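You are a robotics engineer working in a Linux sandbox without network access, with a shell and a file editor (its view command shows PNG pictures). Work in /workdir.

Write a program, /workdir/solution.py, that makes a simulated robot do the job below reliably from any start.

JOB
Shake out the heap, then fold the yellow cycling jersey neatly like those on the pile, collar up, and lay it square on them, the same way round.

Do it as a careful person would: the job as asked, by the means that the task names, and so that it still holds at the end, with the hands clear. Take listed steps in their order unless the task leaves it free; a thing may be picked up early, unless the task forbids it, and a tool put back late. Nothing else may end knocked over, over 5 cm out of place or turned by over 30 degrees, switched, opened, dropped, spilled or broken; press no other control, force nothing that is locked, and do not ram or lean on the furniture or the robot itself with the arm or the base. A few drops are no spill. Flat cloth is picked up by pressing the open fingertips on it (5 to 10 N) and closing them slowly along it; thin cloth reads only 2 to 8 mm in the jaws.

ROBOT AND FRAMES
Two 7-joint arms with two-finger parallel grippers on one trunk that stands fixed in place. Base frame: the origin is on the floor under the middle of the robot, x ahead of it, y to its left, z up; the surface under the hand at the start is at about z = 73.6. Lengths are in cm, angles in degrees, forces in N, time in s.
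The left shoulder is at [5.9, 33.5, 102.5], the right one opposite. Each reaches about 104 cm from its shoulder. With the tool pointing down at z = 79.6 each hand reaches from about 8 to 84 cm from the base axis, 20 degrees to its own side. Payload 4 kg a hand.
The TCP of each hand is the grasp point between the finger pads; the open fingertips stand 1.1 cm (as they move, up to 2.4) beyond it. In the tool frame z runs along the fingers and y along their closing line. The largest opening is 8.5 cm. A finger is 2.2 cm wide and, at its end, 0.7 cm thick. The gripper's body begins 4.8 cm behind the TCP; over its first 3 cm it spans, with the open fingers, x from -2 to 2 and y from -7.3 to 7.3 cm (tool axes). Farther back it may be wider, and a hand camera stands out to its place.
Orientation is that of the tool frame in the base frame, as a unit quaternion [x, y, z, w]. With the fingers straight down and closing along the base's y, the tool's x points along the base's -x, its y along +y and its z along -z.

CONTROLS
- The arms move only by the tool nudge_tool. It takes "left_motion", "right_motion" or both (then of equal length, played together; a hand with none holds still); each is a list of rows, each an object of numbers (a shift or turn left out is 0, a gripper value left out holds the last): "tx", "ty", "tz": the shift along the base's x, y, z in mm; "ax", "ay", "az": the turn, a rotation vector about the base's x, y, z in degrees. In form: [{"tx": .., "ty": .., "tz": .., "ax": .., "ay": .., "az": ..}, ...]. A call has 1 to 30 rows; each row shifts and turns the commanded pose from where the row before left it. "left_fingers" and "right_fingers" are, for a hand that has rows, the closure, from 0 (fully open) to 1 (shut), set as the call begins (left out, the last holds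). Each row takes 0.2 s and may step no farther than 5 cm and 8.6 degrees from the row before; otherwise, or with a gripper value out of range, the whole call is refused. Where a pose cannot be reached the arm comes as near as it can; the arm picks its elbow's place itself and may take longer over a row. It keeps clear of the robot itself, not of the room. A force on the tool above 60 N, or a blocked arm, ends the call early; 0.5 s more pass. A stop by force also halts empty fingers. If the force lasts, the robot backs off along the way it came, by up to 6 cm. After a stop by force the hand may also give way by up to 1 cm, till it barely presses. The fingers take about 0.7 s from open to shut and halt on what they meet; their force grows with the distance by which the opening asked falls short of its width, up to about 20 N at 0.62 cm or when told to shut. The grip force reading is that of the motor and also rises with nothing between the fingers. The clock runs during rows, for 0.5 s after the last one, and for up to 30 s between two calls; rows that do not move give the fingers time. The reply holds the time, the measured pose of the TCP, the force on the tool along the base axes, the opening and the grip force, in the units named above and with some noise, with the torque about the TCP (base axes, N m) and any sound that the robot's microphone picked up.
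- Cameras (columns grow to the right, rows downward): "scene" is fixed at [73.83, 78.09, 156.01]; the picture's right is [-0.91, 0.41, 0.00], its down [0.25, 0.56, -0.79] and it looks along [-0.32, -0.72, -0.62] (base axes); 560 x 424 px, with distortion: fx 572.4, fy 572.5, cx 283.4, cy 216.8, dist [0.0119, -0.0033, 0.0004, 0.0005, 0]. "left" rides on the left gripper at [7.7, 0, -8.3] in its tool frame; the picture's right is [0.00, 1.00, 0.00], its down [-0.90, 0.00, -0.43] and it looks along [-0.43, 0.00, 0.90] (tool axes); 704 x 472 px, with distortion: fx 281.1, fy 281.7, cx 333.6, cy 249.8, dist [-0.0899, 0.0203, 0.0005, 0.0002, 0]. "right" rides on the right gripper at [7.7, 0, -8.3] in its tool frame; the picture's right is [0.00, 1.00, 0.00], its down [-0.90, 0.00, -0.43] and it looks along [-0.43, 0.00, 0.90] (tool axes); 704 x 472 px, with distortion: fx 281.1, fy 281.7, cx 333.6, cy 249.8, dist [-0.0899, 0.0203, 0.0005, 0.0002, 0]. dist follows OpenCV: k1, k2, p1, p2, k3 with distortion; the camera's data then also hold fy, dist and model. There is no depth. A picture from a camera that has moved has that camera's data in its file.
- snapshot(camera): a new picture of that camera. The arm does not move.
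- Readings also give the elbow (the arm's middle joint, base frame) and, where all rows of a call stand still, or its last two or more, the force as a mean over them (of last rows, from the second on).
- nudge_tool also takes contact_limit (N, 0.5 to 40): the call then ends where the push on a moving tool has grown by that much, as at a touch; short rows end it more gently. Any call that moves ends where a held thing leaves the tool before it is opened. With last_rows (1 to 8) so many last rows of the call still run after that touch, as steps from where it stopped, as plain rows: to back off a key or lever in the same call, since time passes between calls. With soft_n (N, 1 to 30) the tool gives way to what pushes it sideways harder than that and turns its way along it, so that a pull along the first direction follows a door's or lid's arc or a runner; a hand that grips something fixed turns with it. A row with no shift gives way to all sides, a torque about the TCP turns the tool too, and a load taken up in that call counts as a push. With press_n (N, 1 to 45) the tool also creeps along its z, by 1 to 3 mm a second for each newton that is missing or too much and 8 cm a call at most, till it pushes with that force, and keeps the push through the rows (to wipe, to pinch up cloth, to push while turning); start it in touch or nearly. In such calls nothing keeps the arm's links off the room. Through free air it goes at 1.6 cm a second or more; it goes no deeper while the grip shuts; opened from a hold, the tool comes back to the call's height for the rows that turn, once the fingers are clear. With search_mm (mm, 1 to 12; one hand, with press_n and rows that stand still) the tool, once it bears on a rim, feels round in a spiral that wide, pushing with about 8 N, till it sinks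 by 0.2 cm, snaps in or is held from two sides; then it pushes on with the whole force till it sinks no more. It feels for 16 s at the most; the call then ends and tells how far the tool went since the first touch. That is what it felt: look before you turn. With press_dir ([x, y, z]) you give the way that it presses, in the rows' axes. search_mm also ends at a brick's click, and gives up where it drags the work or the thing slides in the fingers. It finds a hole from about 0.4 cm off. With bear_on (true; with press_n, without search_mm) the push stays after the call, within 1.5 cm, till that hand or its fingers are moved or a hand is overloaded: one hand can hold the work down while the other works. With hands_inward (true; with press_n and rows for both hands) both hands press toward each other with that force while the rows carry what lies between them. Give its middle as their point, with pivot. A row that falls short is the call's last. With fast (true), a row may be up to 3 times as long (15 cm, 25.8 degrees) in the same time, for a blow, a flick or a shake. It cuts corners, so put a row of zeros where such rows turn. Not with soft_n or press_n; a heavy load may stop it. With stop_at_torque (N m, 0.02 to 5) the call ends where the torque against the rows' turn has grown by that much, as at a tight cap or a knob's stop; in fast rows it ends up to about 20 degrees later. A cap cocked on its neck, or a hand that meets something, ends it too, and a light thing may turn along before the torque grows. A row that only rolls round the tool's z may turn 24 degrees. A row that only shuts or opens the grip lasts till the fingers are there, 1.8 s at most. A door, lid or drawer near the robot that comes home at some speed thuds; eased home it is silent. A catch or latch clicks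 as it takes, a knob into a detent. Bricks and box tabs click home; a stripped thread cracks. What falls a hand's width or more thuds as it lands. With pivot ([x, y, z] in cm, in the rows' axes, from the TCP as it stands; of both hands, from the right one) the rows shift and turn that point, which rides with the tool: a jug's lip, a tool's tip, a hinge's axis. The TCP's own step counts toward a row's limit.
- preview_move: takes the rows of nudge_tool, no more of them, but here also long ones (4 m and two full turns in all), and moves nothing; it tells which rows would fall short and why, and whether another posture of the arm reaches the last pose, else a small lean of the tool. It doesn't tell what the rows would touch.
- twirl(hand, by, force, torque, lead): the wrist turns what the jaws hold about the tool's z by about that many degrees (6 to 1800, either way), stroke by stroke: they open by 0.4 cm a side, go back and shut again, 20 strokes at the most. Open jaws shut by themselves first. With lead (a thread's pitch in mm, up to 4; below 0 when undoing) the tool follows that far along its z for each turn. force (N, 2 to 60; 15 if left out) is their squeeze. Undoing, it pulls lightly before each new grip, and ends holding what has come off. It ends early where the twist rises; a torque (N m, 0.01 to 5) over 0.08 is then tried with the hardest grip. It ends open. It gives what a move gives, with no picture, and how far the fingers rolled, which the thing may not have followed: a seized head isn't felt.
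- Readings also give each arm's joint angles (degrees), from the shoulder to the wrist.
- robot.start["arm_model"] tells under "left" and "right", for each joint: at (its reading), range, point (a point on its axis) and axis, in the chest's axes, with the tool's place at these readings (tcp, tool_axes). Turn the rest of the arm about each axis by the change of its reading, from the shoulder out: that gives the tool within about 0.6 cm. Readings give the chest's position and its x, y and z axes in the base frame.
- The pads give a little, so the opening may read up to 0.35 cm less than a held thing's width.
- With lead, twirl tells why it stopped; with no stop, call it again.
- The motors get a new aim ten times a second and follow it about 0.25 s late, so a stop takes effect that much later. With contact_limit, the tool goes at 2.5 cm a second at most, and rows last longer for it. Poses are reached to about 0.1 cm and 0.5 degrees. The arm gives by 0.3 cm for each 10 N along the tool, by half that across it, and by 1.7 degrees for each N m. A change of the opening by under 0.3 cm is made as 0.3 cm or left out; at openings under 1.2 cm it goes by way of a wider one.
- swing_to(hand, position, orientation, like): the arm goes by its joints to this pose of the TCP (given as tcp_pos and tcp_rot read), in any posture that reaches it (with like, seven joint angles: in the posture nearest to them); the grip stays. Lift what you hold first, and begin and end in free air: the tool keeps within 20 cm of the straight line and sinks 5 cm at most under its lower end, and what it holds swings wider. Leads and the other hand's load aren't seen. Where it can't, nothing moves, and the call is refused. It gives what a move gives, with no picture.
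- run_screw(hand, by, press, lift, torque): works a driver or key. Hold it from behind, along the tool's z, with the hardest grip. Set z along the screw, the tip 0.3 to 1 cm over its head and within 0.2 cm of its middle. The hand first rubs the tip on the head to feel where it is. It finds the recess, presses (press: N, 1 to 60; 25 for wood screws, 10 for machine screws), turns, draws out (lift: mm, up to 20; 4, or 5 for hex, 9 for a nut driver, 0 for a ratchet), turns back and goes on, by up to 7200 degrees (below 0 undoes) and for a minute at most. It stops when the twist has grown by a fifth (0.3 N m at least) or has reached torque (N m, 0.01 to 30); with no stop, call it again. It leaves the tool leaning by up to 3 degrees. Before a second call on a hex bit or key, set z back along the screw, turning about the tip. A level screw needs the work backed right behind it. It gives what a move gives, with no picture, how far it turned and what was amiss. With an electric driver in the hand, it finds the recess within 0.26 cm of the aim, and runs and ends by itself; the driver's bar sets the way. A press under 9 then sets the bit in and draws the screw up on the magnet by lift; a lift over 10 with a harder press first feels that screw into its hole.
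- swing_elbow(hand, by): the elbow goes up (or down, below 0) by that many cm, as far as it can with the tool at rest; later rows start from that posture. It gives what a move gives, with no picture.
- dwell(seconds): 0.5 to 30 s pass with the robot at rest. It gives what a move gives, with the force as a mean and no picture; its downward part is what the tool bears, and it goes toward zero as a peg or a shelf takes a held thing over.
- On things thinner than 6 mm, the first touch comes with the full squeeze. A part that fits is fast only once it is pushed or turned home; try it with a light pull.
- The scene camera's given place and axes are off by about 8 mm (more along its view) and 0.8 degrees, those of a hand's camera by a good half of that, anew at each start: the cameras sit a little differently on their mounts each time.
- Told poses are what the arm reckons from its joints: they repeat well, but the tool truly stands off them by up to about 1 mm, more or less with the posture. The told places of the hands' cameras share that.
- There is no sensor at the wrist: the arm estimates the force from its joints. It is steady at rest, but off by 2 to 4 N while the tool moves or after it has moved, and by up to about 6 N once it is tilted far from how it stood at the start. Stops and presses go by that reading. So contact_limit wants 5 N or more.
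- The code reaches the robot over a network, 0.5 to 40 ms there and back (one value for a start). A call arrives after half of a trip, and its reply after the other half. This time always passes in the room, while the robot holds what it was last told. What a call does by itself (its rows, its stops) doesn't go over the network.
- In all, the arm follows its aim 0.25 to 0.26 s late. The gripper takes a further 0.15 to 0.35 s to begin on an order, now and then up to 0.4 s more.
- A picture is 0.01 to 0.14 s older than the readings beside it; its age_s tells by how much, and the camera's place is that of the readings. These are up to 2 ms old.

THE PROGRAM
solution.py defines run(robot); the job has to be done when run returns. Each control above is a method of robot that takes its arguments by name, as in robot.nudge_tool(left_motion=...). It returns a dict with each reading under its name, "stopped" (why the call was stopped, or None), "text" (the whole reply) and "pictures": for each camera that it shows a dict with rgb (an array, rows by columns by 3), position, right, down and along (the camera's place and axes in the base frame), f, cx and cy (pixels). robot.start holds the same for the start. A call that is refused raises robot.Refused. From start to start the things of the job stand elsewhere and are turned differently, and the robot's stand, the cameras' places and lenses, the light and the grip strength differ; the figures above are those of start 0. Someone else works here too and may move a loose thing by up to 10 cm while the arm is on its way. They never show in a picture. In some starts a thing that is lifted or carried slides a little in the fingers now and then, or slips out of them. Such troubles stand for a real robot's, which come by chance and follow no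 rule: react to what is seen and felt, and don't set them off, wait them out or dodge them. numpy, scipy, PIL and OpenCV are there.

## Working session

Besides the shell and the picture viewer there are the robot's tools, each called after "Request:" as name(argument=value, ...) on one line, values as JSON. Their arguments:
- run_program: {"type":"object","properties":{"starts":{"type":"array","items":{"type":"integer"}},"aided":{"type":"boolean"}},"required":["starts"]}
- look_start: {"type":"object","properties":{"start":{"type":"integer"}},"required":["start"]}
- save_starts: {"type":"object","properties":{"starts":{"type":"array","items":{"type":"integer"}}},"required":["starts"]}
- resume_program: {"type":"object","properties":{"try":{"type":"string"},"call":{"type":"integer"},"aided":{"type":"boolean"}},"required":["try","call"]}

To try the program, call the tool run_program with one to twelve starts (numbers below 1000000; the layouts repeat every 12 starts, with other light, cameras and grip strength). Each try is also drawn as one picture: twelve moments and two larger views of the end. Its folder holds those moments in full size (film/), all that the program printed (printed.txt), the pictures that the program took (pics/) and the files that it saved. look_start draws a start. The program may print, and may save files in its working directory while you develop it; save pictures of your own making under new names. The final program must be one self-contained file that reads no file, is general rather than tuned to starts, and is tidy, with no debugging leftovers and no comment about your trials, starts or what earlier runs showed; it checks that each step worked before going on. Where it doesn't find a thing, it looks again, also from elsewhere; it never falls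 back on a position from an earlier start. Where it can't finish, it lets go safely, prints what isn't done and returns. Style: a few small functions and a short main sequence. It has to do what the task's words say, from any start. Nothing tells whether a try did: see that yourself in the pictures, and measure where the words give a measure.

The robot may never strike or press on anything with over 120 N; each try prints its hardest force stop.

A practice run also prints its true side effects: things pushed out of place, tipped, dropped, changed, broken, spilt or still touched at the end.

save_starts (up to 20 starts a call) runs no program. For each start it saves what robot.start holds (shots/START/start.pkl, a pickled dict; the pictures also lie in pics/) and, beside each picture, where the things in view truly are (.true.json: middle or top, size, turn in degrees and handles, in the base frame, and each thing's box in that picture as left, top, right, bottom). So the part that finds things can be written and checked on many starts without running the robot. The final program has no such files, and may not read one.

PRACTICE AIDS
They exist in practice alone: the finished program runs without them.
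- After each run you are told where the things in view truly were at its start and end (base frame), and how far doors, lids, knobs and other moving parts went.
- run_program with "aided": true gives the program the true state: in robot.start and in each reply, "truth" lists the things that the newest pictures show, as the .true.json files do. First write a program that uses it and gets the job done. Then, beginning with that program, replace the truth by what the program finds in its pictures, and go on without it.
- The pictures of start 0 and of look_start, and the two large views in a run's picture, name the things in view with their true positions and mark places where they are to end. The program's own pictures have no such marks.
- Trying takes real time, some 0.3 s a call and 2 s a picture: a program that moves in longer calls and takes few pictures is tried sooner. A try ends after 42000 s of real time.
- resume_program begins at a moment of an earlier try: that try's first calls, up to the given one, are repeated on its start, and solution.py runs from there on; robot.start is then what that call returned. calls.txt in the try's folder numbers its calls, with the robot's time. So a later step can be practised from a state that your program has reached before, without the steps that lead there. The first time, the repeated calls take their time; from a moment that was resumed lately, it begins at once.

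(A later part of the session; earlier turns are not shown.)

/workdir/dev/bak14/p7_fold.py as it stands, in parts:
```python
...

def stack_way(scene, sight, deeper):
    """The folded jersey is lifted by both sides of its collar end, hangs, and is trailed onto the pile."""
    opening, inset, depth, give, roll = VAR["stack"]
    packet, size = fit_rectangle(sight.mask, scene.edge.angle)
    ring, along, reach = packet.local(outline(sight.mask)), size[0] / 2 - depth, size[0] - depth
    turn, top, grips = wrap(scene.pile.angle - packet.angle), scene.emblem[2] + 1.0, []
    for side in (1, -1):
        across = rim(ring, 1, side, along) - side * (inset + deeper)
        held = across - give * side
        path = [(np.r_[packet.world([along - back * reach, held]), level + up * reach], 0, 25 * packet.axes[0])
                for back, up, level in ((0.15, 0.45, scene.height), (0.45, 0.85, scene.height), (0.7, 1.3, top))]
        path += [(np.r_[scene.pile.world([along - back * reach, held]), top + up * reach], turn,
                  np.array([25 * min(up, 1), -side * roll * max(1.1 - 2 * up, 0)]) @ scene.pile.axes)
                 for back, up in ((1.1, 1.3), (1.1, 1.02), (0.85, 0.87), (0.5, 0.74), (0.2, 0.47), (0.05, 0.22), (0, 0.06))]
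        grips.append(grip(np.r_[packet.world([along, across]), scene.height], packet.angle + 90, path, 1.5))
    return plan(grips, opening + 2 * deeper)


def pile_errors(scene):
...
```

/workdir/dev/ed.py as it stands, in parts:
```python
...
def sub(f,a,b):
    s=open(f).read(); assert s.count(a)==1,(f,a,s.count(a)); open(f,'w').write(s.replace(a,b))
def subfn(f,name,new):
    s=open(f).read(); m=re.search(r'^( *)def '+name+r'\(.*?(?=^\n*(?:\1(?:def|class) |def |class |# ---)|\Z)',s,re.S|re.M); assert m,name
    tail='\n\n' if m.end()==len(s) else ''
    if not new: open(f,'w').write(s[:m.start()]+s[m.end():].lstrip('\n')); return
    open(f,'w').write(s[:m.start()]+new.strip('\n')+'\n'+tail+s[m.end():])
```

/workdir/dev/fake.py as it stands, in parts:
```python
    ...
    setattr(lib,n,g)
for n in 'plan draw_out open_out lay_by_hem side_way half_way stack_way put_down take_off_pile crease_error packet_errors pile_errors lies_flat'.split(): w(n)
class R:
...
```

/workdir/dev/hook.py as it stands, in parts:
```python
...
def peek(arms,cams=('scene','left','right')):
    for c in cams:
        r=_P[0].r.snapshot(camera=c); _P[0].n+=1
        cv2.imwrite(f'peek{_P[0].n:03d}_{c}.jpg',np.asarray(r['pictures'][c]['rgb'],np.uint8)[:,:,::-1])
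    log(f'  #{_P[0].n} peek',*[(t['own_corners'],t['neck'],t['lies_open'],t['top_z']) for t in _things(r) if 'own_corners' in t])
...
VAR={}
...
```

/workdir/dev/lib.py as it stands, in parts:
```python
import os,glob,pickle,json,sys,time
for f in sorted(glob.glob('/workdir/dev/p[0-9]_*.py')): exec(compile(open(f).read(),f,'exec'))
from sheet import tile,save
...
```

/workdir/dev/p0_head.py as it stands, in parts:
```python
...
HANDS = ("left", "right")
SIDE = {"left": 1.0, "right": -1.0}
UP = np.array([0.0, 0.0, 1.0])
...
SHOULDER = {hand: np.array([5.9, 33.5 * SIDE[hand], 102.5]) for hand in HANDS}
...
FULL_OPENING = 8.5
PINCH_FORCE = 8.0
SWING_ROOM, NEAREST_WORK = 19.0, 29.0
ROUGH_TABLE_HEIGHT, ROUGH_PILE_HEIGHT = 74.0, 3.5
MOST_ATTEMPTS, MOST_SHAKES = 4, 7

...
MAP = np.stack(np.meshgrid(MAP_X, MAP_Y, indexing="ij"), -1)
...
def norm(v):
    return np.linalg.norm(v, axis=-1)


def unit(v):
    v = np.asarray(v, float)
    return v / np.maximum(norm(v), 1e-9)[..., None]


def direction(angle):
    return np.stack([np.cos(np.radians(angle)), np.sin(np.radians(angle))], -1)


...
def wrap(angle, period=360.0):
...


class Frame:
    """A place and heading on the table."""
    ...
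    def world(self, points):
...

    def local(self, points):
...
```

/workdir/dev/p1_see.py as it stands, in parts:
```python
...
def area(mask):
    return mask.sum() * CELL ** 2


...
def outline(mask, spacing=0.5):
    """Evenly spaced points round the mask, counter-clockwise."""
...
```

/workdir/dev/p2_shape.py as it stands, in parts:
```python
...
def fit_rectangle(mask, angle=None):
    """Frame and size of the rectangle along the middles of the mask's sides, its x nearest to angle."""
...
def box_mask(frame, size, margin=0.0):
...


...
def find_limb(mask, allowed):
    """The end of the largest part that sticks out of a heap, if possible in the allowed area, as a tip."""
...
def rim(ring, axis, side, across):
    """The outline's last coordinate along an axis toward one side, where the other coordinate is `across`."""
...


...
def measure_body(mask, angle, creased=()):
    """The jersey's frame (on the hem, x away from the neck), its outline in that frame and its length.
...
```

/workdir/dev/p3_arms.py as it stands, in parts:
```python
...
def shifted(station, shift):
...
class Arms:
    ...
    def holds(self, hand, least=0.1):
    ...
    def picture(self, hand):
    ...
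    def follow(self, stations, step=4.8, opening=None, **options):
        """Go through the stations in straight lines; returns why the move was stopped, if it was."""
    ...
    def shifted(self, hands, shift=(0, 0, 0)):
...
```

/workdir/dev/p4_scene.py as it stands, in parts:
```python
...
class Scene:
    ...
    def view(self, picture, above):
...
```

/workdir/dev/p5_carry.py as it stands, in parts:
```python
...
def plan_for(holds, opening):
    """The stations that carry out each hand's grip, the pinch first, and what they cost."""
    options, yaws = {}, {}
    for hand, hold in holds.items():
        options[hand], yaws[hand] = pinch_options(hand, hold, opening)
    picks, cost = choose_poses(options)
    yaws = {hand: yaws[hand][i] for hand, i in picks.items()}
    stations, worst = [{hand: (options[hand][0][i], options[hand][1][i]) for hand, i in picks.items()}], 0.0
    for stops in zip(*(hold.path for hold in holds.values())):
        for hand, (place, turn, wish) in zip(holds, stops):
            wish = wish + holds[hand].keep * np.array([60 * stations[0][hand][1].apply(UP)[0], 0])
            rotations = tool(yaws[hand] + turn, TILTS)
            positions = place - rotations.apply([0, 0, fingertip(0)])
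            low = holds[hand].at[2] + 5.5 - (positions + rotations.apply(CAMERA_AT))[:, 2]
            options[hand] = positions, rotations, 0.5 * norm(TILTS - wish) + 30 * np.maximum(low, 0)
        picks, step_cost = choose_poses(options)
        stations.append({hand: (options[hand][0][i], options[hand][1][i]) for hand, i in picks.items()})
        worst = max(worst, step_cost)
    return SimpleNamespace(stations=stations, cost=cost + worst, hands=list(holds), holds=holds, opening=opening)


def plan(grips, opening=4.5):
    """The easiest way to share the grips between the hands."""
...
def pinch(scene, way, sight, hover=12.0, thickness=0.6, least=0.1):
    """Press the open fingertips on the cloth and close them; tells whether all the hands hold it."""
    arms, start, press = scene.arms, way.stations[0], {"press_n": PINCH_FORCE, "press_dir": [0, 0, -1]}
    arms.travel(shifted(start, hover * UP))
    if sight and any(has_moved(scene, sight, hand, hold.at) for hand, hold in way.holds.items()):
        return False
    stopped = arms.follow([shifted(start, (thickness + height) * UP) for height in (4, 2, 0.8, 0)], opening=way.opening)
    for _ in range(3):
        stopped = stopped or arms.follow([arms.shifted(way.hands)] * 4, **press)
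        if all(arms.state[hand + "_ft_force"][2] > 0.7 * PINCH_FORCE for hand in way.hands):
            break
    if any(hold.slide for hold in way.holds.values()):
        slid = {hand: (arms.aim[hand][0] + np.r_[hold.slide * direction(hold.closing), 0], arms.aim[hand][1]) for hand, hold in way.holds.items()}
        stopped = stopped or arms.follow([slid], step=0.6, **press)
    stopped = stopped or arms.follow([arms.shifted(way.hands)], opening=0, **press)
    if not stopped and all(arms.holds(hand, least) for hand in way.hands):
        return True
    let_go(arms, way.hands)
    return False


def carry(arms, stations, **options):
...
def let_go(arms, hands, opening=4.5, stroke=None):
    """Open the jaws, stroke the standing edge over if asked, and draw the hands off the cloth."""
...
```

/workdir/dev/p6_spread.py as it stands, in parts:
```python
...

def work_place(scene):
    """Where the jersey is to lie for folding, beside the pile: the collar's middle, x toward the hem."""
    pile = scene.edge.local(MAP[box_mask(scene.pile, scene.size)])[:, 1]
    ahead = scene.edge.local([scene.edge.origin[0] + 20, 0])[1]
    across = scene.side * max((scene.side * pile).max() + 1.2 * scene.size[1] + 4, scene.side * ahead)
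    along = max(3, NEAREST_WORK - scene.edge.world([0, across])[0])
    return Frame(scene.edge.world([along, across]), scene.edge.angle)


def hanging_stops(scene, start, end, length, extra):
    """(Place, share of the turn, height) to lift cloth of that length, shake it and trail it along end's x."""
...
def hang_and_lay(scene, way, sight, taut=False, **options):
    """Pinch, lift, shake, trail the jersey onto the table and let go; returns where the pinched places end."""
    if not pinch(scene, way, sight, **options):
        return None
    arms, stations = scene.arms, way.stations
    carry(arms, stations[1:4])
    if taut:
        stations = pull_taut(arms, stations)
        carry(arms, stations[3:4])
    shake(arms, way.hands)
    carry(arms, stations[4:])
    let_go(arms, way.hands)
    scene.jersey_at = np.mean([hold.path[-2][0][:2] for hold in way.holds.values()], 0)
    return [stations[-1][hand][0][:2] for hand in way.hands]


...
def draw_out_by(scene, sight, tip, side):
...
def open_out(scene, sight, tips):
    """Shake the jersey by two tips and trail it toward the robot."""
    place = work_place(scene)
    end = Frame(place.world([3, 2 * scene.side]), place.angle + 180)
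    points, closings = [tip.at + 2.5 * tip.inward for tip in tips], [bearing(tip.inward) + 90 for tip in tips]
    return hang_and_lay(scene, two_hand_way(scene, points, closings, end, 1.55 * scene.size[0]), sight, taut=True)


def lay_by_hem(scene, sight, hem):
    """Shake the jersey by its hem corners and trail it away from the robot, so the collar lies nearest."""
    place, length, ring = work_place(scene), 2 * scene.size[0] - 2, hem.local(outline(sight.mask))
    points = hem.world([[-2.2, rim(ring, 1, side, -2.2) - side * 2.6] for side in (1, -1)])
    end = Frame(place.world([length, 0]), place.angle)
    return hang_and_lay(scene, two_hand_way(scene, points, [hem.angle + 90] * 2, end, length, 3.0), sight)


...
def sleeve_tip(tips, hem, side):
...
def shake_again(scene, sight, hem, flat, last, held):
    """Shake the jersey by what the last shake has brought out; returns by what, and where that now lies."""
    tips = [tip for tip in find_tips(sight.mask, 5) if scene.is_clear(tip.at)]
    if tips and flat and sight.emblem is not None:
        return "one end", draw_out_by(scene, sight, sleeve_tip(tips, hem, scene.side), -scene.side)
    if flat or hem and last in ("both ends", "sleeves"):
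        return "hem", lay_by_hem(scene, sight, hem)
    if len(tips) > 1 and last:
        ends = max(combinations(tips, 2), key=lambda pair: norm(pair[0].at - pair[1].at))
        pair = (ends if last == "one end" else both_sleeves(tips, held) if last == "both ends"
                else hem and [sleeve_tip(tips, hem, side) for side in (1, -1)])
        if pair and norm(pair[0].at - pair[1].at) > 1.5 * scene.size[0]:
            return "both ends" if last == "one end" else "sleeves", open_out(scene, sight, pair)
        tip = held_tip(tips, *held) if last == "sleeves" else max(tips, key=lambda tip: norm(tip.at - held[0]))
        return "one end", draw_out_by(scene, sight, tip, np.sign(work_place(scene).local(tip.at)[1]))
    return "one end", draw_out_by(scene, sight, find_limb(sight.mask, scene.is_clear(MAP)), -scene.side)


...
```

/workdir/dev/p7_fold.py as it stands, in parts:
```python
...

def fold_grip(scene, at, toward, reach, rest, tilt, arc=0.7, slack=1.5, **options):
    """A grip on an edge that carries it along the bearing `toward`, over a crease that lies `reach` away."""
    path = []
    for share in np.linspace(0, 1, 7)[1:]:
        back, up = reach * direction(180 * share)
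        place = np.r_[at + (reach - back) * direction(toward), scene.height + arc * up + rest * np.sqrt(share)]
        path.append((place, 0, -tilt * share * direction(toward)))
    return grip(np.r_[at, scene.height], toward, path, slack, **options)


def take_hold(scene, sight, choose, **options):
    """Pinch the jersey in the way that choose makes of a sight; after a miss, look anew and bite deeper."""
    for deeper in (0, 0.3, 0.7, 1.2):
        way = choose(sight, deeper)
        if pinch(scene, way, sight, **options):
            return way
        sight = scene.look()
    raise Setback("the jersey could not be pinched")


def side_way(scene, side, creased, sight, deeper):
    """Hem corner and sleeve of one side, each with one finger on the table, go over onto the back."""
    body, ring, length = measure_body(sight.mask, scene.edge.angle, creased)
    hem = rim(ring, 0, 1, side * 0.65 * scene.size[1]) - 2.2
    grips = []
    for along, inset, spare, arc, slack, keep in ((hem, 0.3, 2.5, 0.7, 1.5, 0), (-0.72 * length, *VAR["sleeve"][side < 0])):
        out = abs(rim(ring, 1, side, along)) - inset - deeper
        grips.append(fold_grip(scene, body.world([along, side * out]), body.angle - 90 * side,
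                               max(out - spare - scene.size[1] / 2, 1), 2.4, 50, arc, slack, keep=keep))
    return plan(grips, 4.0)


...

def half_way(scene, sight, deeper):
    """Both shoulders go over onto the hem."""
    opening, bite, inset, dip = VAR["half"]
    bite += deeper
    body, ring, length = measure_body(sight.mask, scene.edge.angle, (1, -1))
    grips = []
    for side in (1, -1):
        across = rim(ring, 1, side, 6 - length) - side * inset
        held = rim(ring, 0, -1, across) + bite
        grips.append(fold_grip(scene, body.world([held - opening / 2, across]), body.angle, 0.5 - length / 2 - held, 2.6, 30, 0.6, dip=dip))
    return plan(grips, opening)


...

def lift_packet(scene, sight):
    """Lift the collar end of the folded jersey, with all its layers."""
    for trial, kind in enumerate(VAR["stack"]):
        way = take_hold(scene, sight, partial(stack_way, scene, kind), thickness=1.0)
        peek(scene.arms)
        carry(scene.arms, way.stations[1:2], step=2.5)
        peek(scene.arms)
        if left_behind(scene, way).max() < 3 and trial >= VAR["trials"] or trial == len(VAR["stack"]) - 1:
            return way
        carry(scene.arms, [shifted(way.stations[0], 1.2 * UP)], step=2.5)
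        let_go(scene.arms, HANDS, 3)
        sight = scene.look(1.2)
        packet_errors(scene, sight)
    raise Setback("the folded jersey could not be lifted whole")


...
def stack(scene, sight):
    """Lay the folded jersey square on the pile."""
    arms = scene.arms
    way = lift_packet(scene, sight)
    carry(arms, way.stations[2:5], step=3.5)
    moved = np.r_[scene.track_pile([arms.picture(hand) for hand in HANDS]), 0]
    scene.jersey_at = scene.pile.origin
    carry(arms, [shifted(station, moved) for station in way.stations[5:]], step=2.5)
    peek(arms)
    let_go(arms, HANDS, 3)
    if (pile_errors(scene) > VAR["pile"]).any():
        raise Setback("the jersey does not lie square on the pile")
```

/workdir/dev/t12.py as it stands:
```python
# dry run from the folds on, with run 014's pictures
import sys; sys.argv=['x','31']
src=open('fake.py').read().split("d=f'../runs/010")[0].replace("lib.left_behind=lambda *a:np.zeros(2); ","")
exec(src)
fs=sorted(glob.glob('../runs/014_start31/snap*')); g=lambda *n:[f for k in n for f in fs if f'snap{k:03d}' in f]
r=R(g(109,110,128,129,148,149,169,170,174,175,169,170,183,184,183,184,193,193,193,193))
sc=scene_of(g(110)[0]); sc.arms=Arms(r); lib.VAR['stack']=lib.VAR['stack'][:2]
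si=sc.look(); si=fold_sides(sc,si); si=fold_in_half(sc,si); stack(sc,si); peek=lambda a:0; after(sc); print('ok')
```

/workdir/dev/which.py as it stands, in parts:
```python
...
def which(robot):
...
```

View /workdir/tmp/a.png

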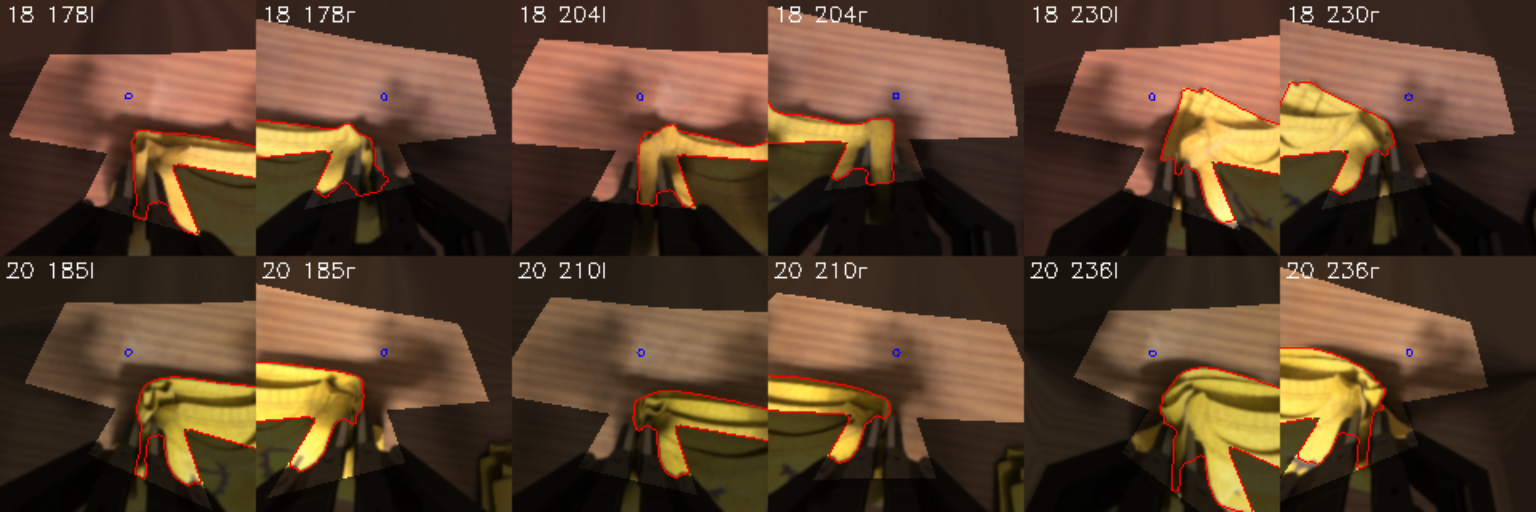

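```bash
cd /workdir/dev; mkdir -p bak15; cp p[0-9]_*.py v.py hook.py bak15/; cat > /tmp/e.py <<'E'
import sys; sys.path.insert(0,'/workdir/dev')
from ed import *
subfn('p5_carry.py','grip','''
def grip(at, closing, path, slack=1.5, dip=0.0, hinge=(0.0, 0.0)):
    """A pinch at a place on the table, the jaws closing along a bearing, and the way to carry it.

    The path lists (place of the fingertips, turn of the cloth so far, wished tilt of the hand).
    Each degree that the jaws close off the bearing costs `slack`; `dip` lowers the finger that closes
    along it; and the hand keeps the lean that it has along the direction `hinge`.
    """
    return SimpleNamespace(at=np.asarray(at, float), closing=closing, path=path, slack=slack, dip=dip, hinge=np.array(hinge))
''')
sub('p5_carry.py','''            wish = wish + holds[hand].keep * np.array([60 * stations[0][hand][1].apply(UP)[0], 0])
''','''            wish = wish + holds[hand].hinge * np.degrees(holds[hand].hinge @ stations[0][hand][1].apply(UP)[:2])
''')
sub('p5_carry.py','''    if any(hold.slide for hold in way.holds.values()):
        slid = {hand: (arms.aim[hand][0] + np.r_[hold.slide * direction(hold.closing), 0], arms.aim[hand][1]) for hand, hold in way.holds.items()}
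        stopped = stopped or arms.follow([slid], step=0.6, **press)
''','')
subfn('p5_carry.py','pull_taut','''
def pull_taut(arms, hand):
    """Draw one hand away from the other till the cloth pulls, and ease off; returns the hand's shift."""
    start = arms.aim[hand][0]
    away = SIDE[hand] * unit(arms.aim["left"][0] - arms.aim["right"][0])
    arms.follow([arms.shifted([hand], 10 * away)], contact_limit=VAR["taut"])
    carry(arms, [{**arms.shifted(HANDS), **arms.shifted([hand], -2 * away)}])
    return arms.aim[hand][0] - start
''')
subfn('p6_spread.py','work_place','''
def work_place(scene):
    """Where the jersey is to lie for folding, beside the pile: the collar's middle, x toward the hem."""
    pile = scene.edge.local(MAP[box_mask(scene.pile, scene.size)])[:, 1]
    ahead = scene.edge.local([scene.edge.origin[0] + 20, 0])[1]
    across = scene.side * max((scene.side * pile).max() + 1.2 * scene.size[1] + 4, scene.side * ahead)
    places = (Frame(scene.edge.world([along, across]), scene.edge.angle) for along in range(3, 60))
    shoulders = [shoulder[:2] for shoulder in SHOULDER.values()]
    return next(place for place in places if cdist(place.world([[2, 10], [2, -10]]), shoulders).min() > NEAREST_WORK)
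''')
sub('p0_head.py','19.0, 29.0','19.0, 30.5')
sub('p6_spread.py','''        stations = pull_taut(arms, stations)
        carry(arms, stations[3:4])
''','''        outer = HANDS[int(scene.side < 0)]
        gain = pull_taut(arms, outer)
        stations = [{**station, **shifted({outer: station[outer]}, gain)} for station in stations]
''')
sub('p6_spread.py','place.world([3, 2 * scene.side])','place.world([3, scene.side * (norm(tips[0].at - tips[1].at) / 2 - scene.size[1] - 1)])')
sub('p6_spread.py','2 * scene.size[0] - 2, hem.local','2.1 * scene.size[0] - 3, hem.local')
sub('p6_spread.py','''    return "one end", draw_out_by(scene, sight, find_limb(''','''    if tips and area(sight.mask) > 1.6 * scene.size.prod():
        return "one end", draw_out_by(scene, sight, sleeve_tip(tips, scene.edge, -scene.side), -scene.side)
    return "one end", draw_out_by(scene, sight, find_limb(''')
subfn('p7_fold.py','fold_grip','''
def fold_grip(scene, at, toward, reach, tilt, arc):
    """A grip on an edge that carries it along the bearing `toward`, over a crease that lies `reach` away."""
    path = []
    for share in np.linspace(0, 1, 7)[1:]:
        back, up = reach * direction(180 * share)
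        place = np.r_[at + (reach - back) * direction(toward), scene.height + arc * up + 2.5 * np.sqrt(share)]
        path.append((place, 0, -tilt * share * direction(toward)))
    return grip(np.r_[at, scene.height], toward, path, hinge=direction(toward + 90))
''')
subfn('p7_fold.py','side_way','''
def side_way(scene, side, creased, sight, deeper):
    """Hem corner and sleeve of one side, each with one finger on the table, go over onto the back."""
    body, ring, length = measure_body(sight.mask, scene.edge.angle, creased)
    grips = []
    for along, spare, arc in ((rim(ring, 0, 1, side * 0.65 * scene.size[1]) - 2.2, 2.3, 0.7), (-VAR["sleeve"][0] * length, 1.9, VAR["sleeve"][1])):
        out = abs(rim(ring, 1, side, along)) - 0.45 - deeper
        grips.append(fold_grip(scene, body.world([along, side * out]), body.angle - 90 * side,
                               max(out - spare - scene.size[1] / 2, 1), 50, arc))
    return plan(grips, 4.0)
''')
subfn('p7_fold.py','half_way','''
def half_way(scene, sight, deeper):
    """Both shoulders go over onto the hem."""
    opening, bite, inset = VAR["half"]
    body, ring, length = measure_body(sight.mask, scene.edge.angle, (1, -1))
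    grips = []
    for side in (1, -1):
        across = rim(ring, 1, side, 6 - length) - side * inset
        along = rim(ring, 0, -1, across) + bite + deeper
        grips.append(fold_grip(scene, body.world([along, across]), body.angle, -length / 2 - along - 1.8, 30, 0.6))
    return plan(grips, opening)
''')
subfn('p7_fold.py','stack_way','''
def stack_way(scene, sight, deeper):
    """The folded jersey is lifted by both sides of its collar end, hangs, and is trailed onto the pile."""
    opening, outside, depth, dip = VAR["stack"]
    packet, size = fit_rectangle(sight.mask, scene.edge.angle)
    ring, along, reach = packet.local(outline(sight.mask)), size[0] / 2 - depth, size[0] - depth
    turn, top, grips = wrap(scene.pile.angle - packet.angle), scene.emblem[2] + 1.0, []
    for side in (1, -1):
        across = rim(ring, 1, side, along) - side * (opening / 2 - outside + deeper)
        held = across - 0.3 * side
        path = [(np.r_[packet.world([along - back * reach, held]), level + up * reach], 0, [lean, -side * dip] @ packet.axes)
                for back, up, level, lean in ((0.33, 0.42, scene.height, 0), (0.5, 0.85, scene.height, 25), (0.7, 1.3, top, 25))]
        path += [(np.r_[scene.pile.world([along + 0.3 - back * reach, held]), top + up * reach], turn,
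                  [25 * min(up, 1), -side * max(38 - 70 * up, dip)] @ scene.pile.axes)
                 for back, up in ((1.1, 1.3), (1.1, 1.02), (0.85, 0.87), (0.5, 0.74), (0.2, 0.47), (0.05, 0.22), (0, 0.06))]
        grips.append(grip(np.r_[packet.world([along, across]), scene.height], packet.angle - 90 * side, path, dip=dip))
    return plan(grips, min(opening + 2 * deeper, FULL_OPENING))
''')
subfn('p7_fold.py','left_behind','''
def left_behind(scene, hand, at):
    """How much cloth the hand still sees on the table, beyond the place from which it has lifted a corner."""
    beyond = box_mask(Frame(at[:2] + 2 * scene.edge.axes[0], scene.edge.angle), [6, 16])
    return area(scene.view(scene.arms.picture(hand), 0.3).cloth & beyond)
''')
subfn('p7_fold.py','lift_packet','''
def lift_packet(scene, way, sight):
    """Pinch and raise the collar end; tells whether all its layers came along, and lays it back if not."""
    if not pinch(scene, way, sight, thickness=1.0):
        return False
    peek(scene.arms)
    stopped = scene.arms.follow(way.stations[1:2], step=2.5)
    peek(scene.arms)
    if not stopped and all(scene.arms.holds(hand) and left_behind(scene, hand, way.holds[hand].at) < 2.5 for hand in HANDS):
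        return True
    scene.arms.follow([shifted(way.stations[0], 1.2 * UP)], step=2.5)
    let_go(scene.arms, HANDS, 3)
    return False
''')
sub('p7_fold.py','way = lift_packet(scene, sight)','way = take_hold(scene, sight, partial(stack_way, scene), lift_packet)')
sub('p7_fold.py','def take_hold(scene, sight, choose, **options):','def take_hold(scene, sight, choose, take=pinch, **options):')
sub('p7_fold.py','        if pinch(scene, way, sight, **options):','        if take(scene, way, sight, **options):')
sub('p7_fold.py','''> VAR["pile"]).any():''','''> VAR["pile"]).any() or VAR.pop("spoil", 0):''')
E
python3 /tmp/e.py; cat > v.py <<'E'
def variant(robot):
    i=which(robot)%12
    return dict(attempts=2,crease=2.0,packet=[2,1.4,2.5],pile=[2.2,2.8],taut=[5,4][i%2],spoil=i in(2,7),
      sleeve=[(0.72,0.7),(0.75,0.55)][i in(0,2,3,6,7,11)],
      half=[(3.6,2.0,1.9),(4,2.4,2.2)][i//2%2],
      stack=[(6,0.7,4.0,7),(5.4,0.6,4.2,7),(6.4,0.6,4.0,3)][i%3])
E
sed -i 's/^MOST_ATTEMPTS, MOST_SHAKES = 4, 7/MOST_ATTEMPTS, MOST_SHAKES = 4, 9/' p0_head.py
sed -i "s/; lib.VAR\['stack'\]=lib.VAR\['stack'\]\[:2\]//; s/ after(sc);//; s/174,175,169,170,183,184,183/183,184,183/" t12.py
python3 t10.py | cut -c1-150 > ../tmp/f.txt & python3 t12.py | cut -c1-150; python3 t8.py | cut -c1-150; python3 fake.py 12 | head -16; wait; cat ../tmp/f.txt
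```

```text
side_way
  cost 23 {'left': [67.6, 18.9], 'right': [33.1, 20.0]} gap [13, 14, 16, 18, 23, 23, 25]
      l [68, 19, 77] z=[0, 0] yaw=6 d=64 | r [33, 20, 77] z=[-5, 0] yaw=6 d=62 |
      l [68, 10, 79] z=[11, 28] yaw=2 d=68 | r [35, 1, 79] z=[-11, 42] yaw=9 d=37 |
crease_error
  = 0.3
side_way
  cost 30 {'right': [69.5, -12.2], 'left': [37.6, -19.8]} gap [13, 14, 14, 16, 19, 18, 19]
      r [70, -12, 77] z=[5, 1] yaw=7 d=65 | l [38, -20, 77] z=[-5, -1] yaw=7 d=63 |
      r [68, -3, 79] z=[22, -28] yaw=12 d=68 | l [36, -1, 79] z=[-5, -42] yaw=2 d=35 |
crease_error
  = 0.5
half_way
  cost 59 {'left': [26.6, 7.1], 'right': [27.7, -9.3]} gap [16, 16, 16, 16, 16, 18, 18]
      l [27, 7, 77] z=[0, 0] yaw=86 d=34 | r [28, -9, 77] z=[0, 0] yaw=-84 d=33 |
      l [63, 11, 80] z=[-12, -6] yaw=86 d=67 | r [65, -6, 80] z=[-6, 6] yaw=-85 d=68 |
packet_errors
  = [0.5 0.7 0.4]
stack_way
  cost 20 {'left': [65.0, 11.2], 'right': [66.7, -6.1]} gap [20, 19, 20, 20, 17, 16, 16, 22, 23, 27, 29]
      l [65, 11, 77] z=[1, -7] yaw=6 d=62 | r [67, -6, 77] z=[-1, 7] yaw=6 d=66 |
      l [53, -40, 82] z=[5, -42] yaw=-5 d=67 | r [50, -60, 82] z=[6, 28] yaw=-10 d=59 |
pile_errors
  = [1.4 0.8]
24 edge [25.   0.7] 2 h 73.5 pile [ 50.4 -21.7] 2 [23.6 21.3] side 1.0 work [34.5 18.2] heap [53. 11.]
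25 edge [26.2  2.3] 5 h 74.0 pile [ 49.6 -29.3] 0 [22.8 20.7] side 1.0 work [32.6  9.4] heap [61.  2.]
26 edge [40.1 -3.9] -6 h 73.9 pile [ 62.4 -40.8] -6 [22.8 20.6] side 1.0 work [43.6  1.6] heap [ 64. -16.]
27 edge [31.5 -0.8] -2 h 74.2 pile [47.7 -8.5] -5 [22.5 20.4] side 1.0 work [35.3 31.1] heap [62. 18.]
28 edge [23.8  2.9] 7 h 73.3 pile [ 54.3 -20.6] 0 [23.  20.8] side 1.0 work [35.1 17.7] heap [58.  5.]
29 edge [28.5 -0.2] 0 h 74.7 pile [ 48.2 -15.8] -9 [23.1 20.9] side 1.0 work [34.7 25.3] heap [53. 15.]
30 edge [31.8 -3.6] -6 h 73.6 pile [ 54. -22.] -18 [22.8 20.6] side 1.0 work [37.6 21. ] heap [56.  7.]
31 edge [22.2  1.4] 4 h 74.9 pile [ 44.6 -49.2] -10 [22.5 20.3] side 1.0 work [25.4 -1. ] heap [ 55. -26.]
32 edge [26.1 -3. ] -6 h 73.0 pile [ 42.9 -25.6] -6 [22.8 20.5] side 1.0 work [32.1 14.9] heap [56.  0.]
33 edge [22.2 -1.2] -3 h 74.8 pile [ 46.1 -30.1] -12 [22.5 20.3] side 1.0 work [31.9 10.7] heap [54. -2.]
34 edge [21.2 -0.6] -2 h 73.4 pile [ 42.  -32.3] -11 [23.1 20.8] side 1.0 work [30.5  9. ] heap [53. -8.]
35 edge [22.6 -2.2] -6 h 75.0 pile [ 46.  -38.1] -6 [22.8 20.4] side 1.0 work [26.1  2.9] heap [ 55. -14.]
draw_out
  cost 24 {'left': [55.5, 20.0]} gap 
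      l [56, 20, 76] z=[0, 0] yaw=-107 d=52 |
      l [52, -4, 77] z=[0, 0] yaw=-89 d=60 |
open_out
  cost 60 {'left': [37.3, 33.7], 'right': [46.0, -5.3]} gap [28, 29, 31, 33, 31, 30, 29, 29]
      l [37, 34, 76] z=[-2, 5] yaw=-69 d=33 | r [46, -5, 76] z=[0, 0] yaw=108 d=49 |
      l [38, 38, 77] z=[-6, 0] yaw=-80 d=36 | r [38, -2, 77] z=[0, 0] yaw=96 d=45 |
open_out
  cost 52 {'left': [60.9, 24.9], 'right': [28.2, -0.6]} gap [33, 33, 37, 38, 40, 39, 38, 39]
      l [61, 25, 76] z=[0, 0] yaw=26 d=56 | r [28, -1, 76] z=[0, 0] yaw=-11 d=40 |
      l [37, 39, 77] z=[0, -6] yaw=79 d=33 | r [38, -2, 77] z=[0, 0] yaw=42 d=45 |
lies_flat
  = 0.0
lay_by_hem
  cost 23 {'left': [61.6, 30.1], 'right': [56.7, 0.9]} gap [30, 30, 31, 32, 30, 30, 30, 32]

 24    cost 27 span [] one end;   cost 55 span [44] both ends;   cost 56 span [42] sleeves;   cost 25 span [30] hem;
 25    cost 21 span [] one end;   cost 50 span [41] both ends;   cost 49 span [37] sleeves;   cost 18 span [29] hem;
 26    cost 36 span [] one end;   cost 64 span [42] both ends;   cost 81 span [39] sleeves;   cost 66 span [30] hem;
 27    cost 29 span [] one end;   cost 56 span [38] both ends;   cost 56 span [41] sleeves;   cost 44 span [26] hem;
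 28    cost 24 span [] one end;   cost 62 span [42] both ends;   cost 55 span [41] sleeves;   cost 27 span [30] hem;
 29    cost 30 span [] one end;   cost 57 span [40] both ends;   cost 69 span [41] sleeves;   cost 45 span [30] hem;
 30    cost 29 span [] one end;   cost 56 span [41] both ends;   cost 54 span [44] sleeves;   cost 31 span [29] hem;
 31    cost 17 span [] one end;   cost 38 span [39] both ends;   cost 51 span [36] sleeves;   cost 19 span [29] hem;
 32    cost 25 span [] one end;   cost 43 span [39] both ends;   cost 47 span [40] sleeves;   cost 35 span [] one end;
 33    cost 23 span [] one end;   cost 43 span [43] both ends;   cost 60 span [43] sleeves;   cost 17 span [29] hem;
 34    cost 22 span [] one end;   cost 46 span [43] both ends;   cost 55 span [42] sleeves;   cost 17 span [30] hem;
 35    cost 21 span [] one end;   cost 38 span [38] both ends;   cost 52 span [37] sleeves;   cost 18 span [] one end;Traceback (most recent call last):
  File "/workdir/dev/t12.py", line 8, in <module>
    si=sc.look(); si=fold_sides(sc,si); si=fold_in_half(sc,si); stack(sc,si); peek=lambda a:0; print('ok')
                                                                ~~~~~^^^^^^^
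  File "/workdir/dev/p7_fold.py", line 148, in stack
    raise Setback("the jersey does not lie square on the pile")
lib.Setback: the jersey does not lie square on the pile
```

```bash
cd /workdir/dev; cat build.sh; cat v.py; cat hook.py; wc -l p*.py
```

```text
#!/bin/bash
cd /workdir/dev; cat p[0-9]_*.py "$@" hook.py > ../solution.py; python3 -c "exec(open('../solution.py').read())"; date
def variant(robot):
    i=which(robot)%12
    return dict(attempts=2,crease=2.0,packet=[2,1.4,2.5],pile=[2.2,2.8],taut=[5,4][i%2],spoil=i in(2,7),
      sleeve=[(0.72,0.7),(0.75,0.55)][i in(0,2,3,6,7,11)],
      half=[(3.6,2.0,1.9),(4,2.4,2.2)][i//2%2],
      stack=[(6,0.7,4.0,7),(5.4,0.6,4.2,7),(6.4,0.6,4.0,3)][i%3])


# ---- development hooks
import time as _time, pickle as _pickle, traceback as _tb
_T0=_time.time(); _SC=[]; _P=[]
def log(*a):
    with open('log.txt','a') as f: print(*a,file=f)
def _things(r):
    t=r.get('truth'); return (t['things'] if isinstance(t,dict) else t) or []
def _state(sc):
    return {k:(('F',v.origin,v.angle) if isinstance(v,Frame) else ('B',np.packbits(v)) if isinstance(v,np.ndarray) and v.dtype==bool else v) for k,v in vars(sc).items() if k!='arms'}
class _Proxy:
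    def __init__(s,robot): s.r=robot; s.start=robot.start; s.Refused=robot.Refused; s.n=0
    def __getattr__(s,name):
        def f(**kw):
            try: r=getattr(s.r,name)(**kw)
            except s.Refused as e: log('  REFUSED',name,kw.get('hand'),np.round(kw.get('position',0)),str(e)[:160]); raise
            s.n+=1
            if name=='snapshot':
                c=kw['camera']
                _pickle.dump({**r,'pictures':{c:r['pictures'][c]},'scene':_state(_SC[-1]) if _SC else None},open(f'snap{s.n:03d}_{c}_.pkl','wb'))
                log(f'  #{s.n} snap {c}',*[(t['own_corners'],t['neck'],t['lies_open'],t['top_z']) for t in _things(r) if 'own_corners' in t])
            else:
                log(f"  #{s.n} [{_time.time()-_T0:.0f}s t={r.get('time_s')}] {name}",{k:(len(v) if 'motion' in k else v) for k,v in kw.items() if k not in('position','orientation','like','press_dir')},'STOP '+r['stopped'][:110] if r.get('stopped') else '',*[f"\n      {h}: {r[h+'_tcp_pos']} w={r[h+'_gripper_width']} F={r[h+'_ft_force']} q={np.round(r[h+'_joint angles']).astype(int).tolist()}" for h in HANDS if h+'_motion' in kw or kw.get('hand')==h])
            return r
        return f
def _wrap(name):
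    f=globals()[name]
    def g(*a,**k):
        log('>',name,f'(after #{_P[0].n})')
        try: r=f(*a,**k)
        except Exception as e: log('! ',name,repr(e)[:200]); raise
        if name=='plan': log('   cost',round(r.cost),{h:np.round(x.at[:2],1).tolist() for h,x in r.holds.items()})
        if 'error' in name or name in('lies_flat','left_behind'): log('   =',name,np.round(r*1.0,1))
        return r
    globals()[name]=g
for _n in 'plan draw_out open_out lay_by_hem spread side_way fold_in_half stack put_down take_off_pile crease_error packet_errors pile_errors lies_flat left_behind pull_taut stack_way'.split():
    if _n in globals(): _wrap(_n)
_init=Scene.__init__
def _i(s,*a): _init(s,*a); _SC.append(s)
Scene.__init__=_i
_run=run
def peek(arms,cams=('scene','left','right')):
    for c in cams:
        r=_P[0].r.snapshot(camera=c); _P[0].n+=1
        cv2.imwrite(f'peek{_P[0].n:03d}_{c}.jpg',np.asarray(r['pictures'][c]['rgb'],np.uint8)[:,:,::-1])
    log(f'  #{_P[0].n} peek',*[(t['own_corners'],t['neck'],t['lies_open'],t['top_z']) for t in _things(r) if 'own_corners' in t])
_hm=has_moved
def has_moved(*a):
    r=_hm(*a)
    if r: log('MOVED')
    return r and not VAR.get('ignore_moves')
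VAR={}
def run(robot):
    if 'variant' in globals(): VAR.update(variant(robot)); log('VAR',VAR)
    _P.append(_Proxy(robot))
    try:
        _run(_P[0])
        if 'after' in globals(): after(_SC[-1])
    except Exception: log(_tb.format_exc()); print(_tb.format_exc().splitlines()[-1])
   81 p0_head.py
  120 p1_see.py
  149 p2_shape.py
  167 p3_arms.py
  155 p4_scene.py
  115 p5_carry.py
  148 p6_spread.py
  150 p7_fold.py
   60 p8_main.py
   10 pin.py
   10 pk.py
   10 pk2.py
 1175 total
```

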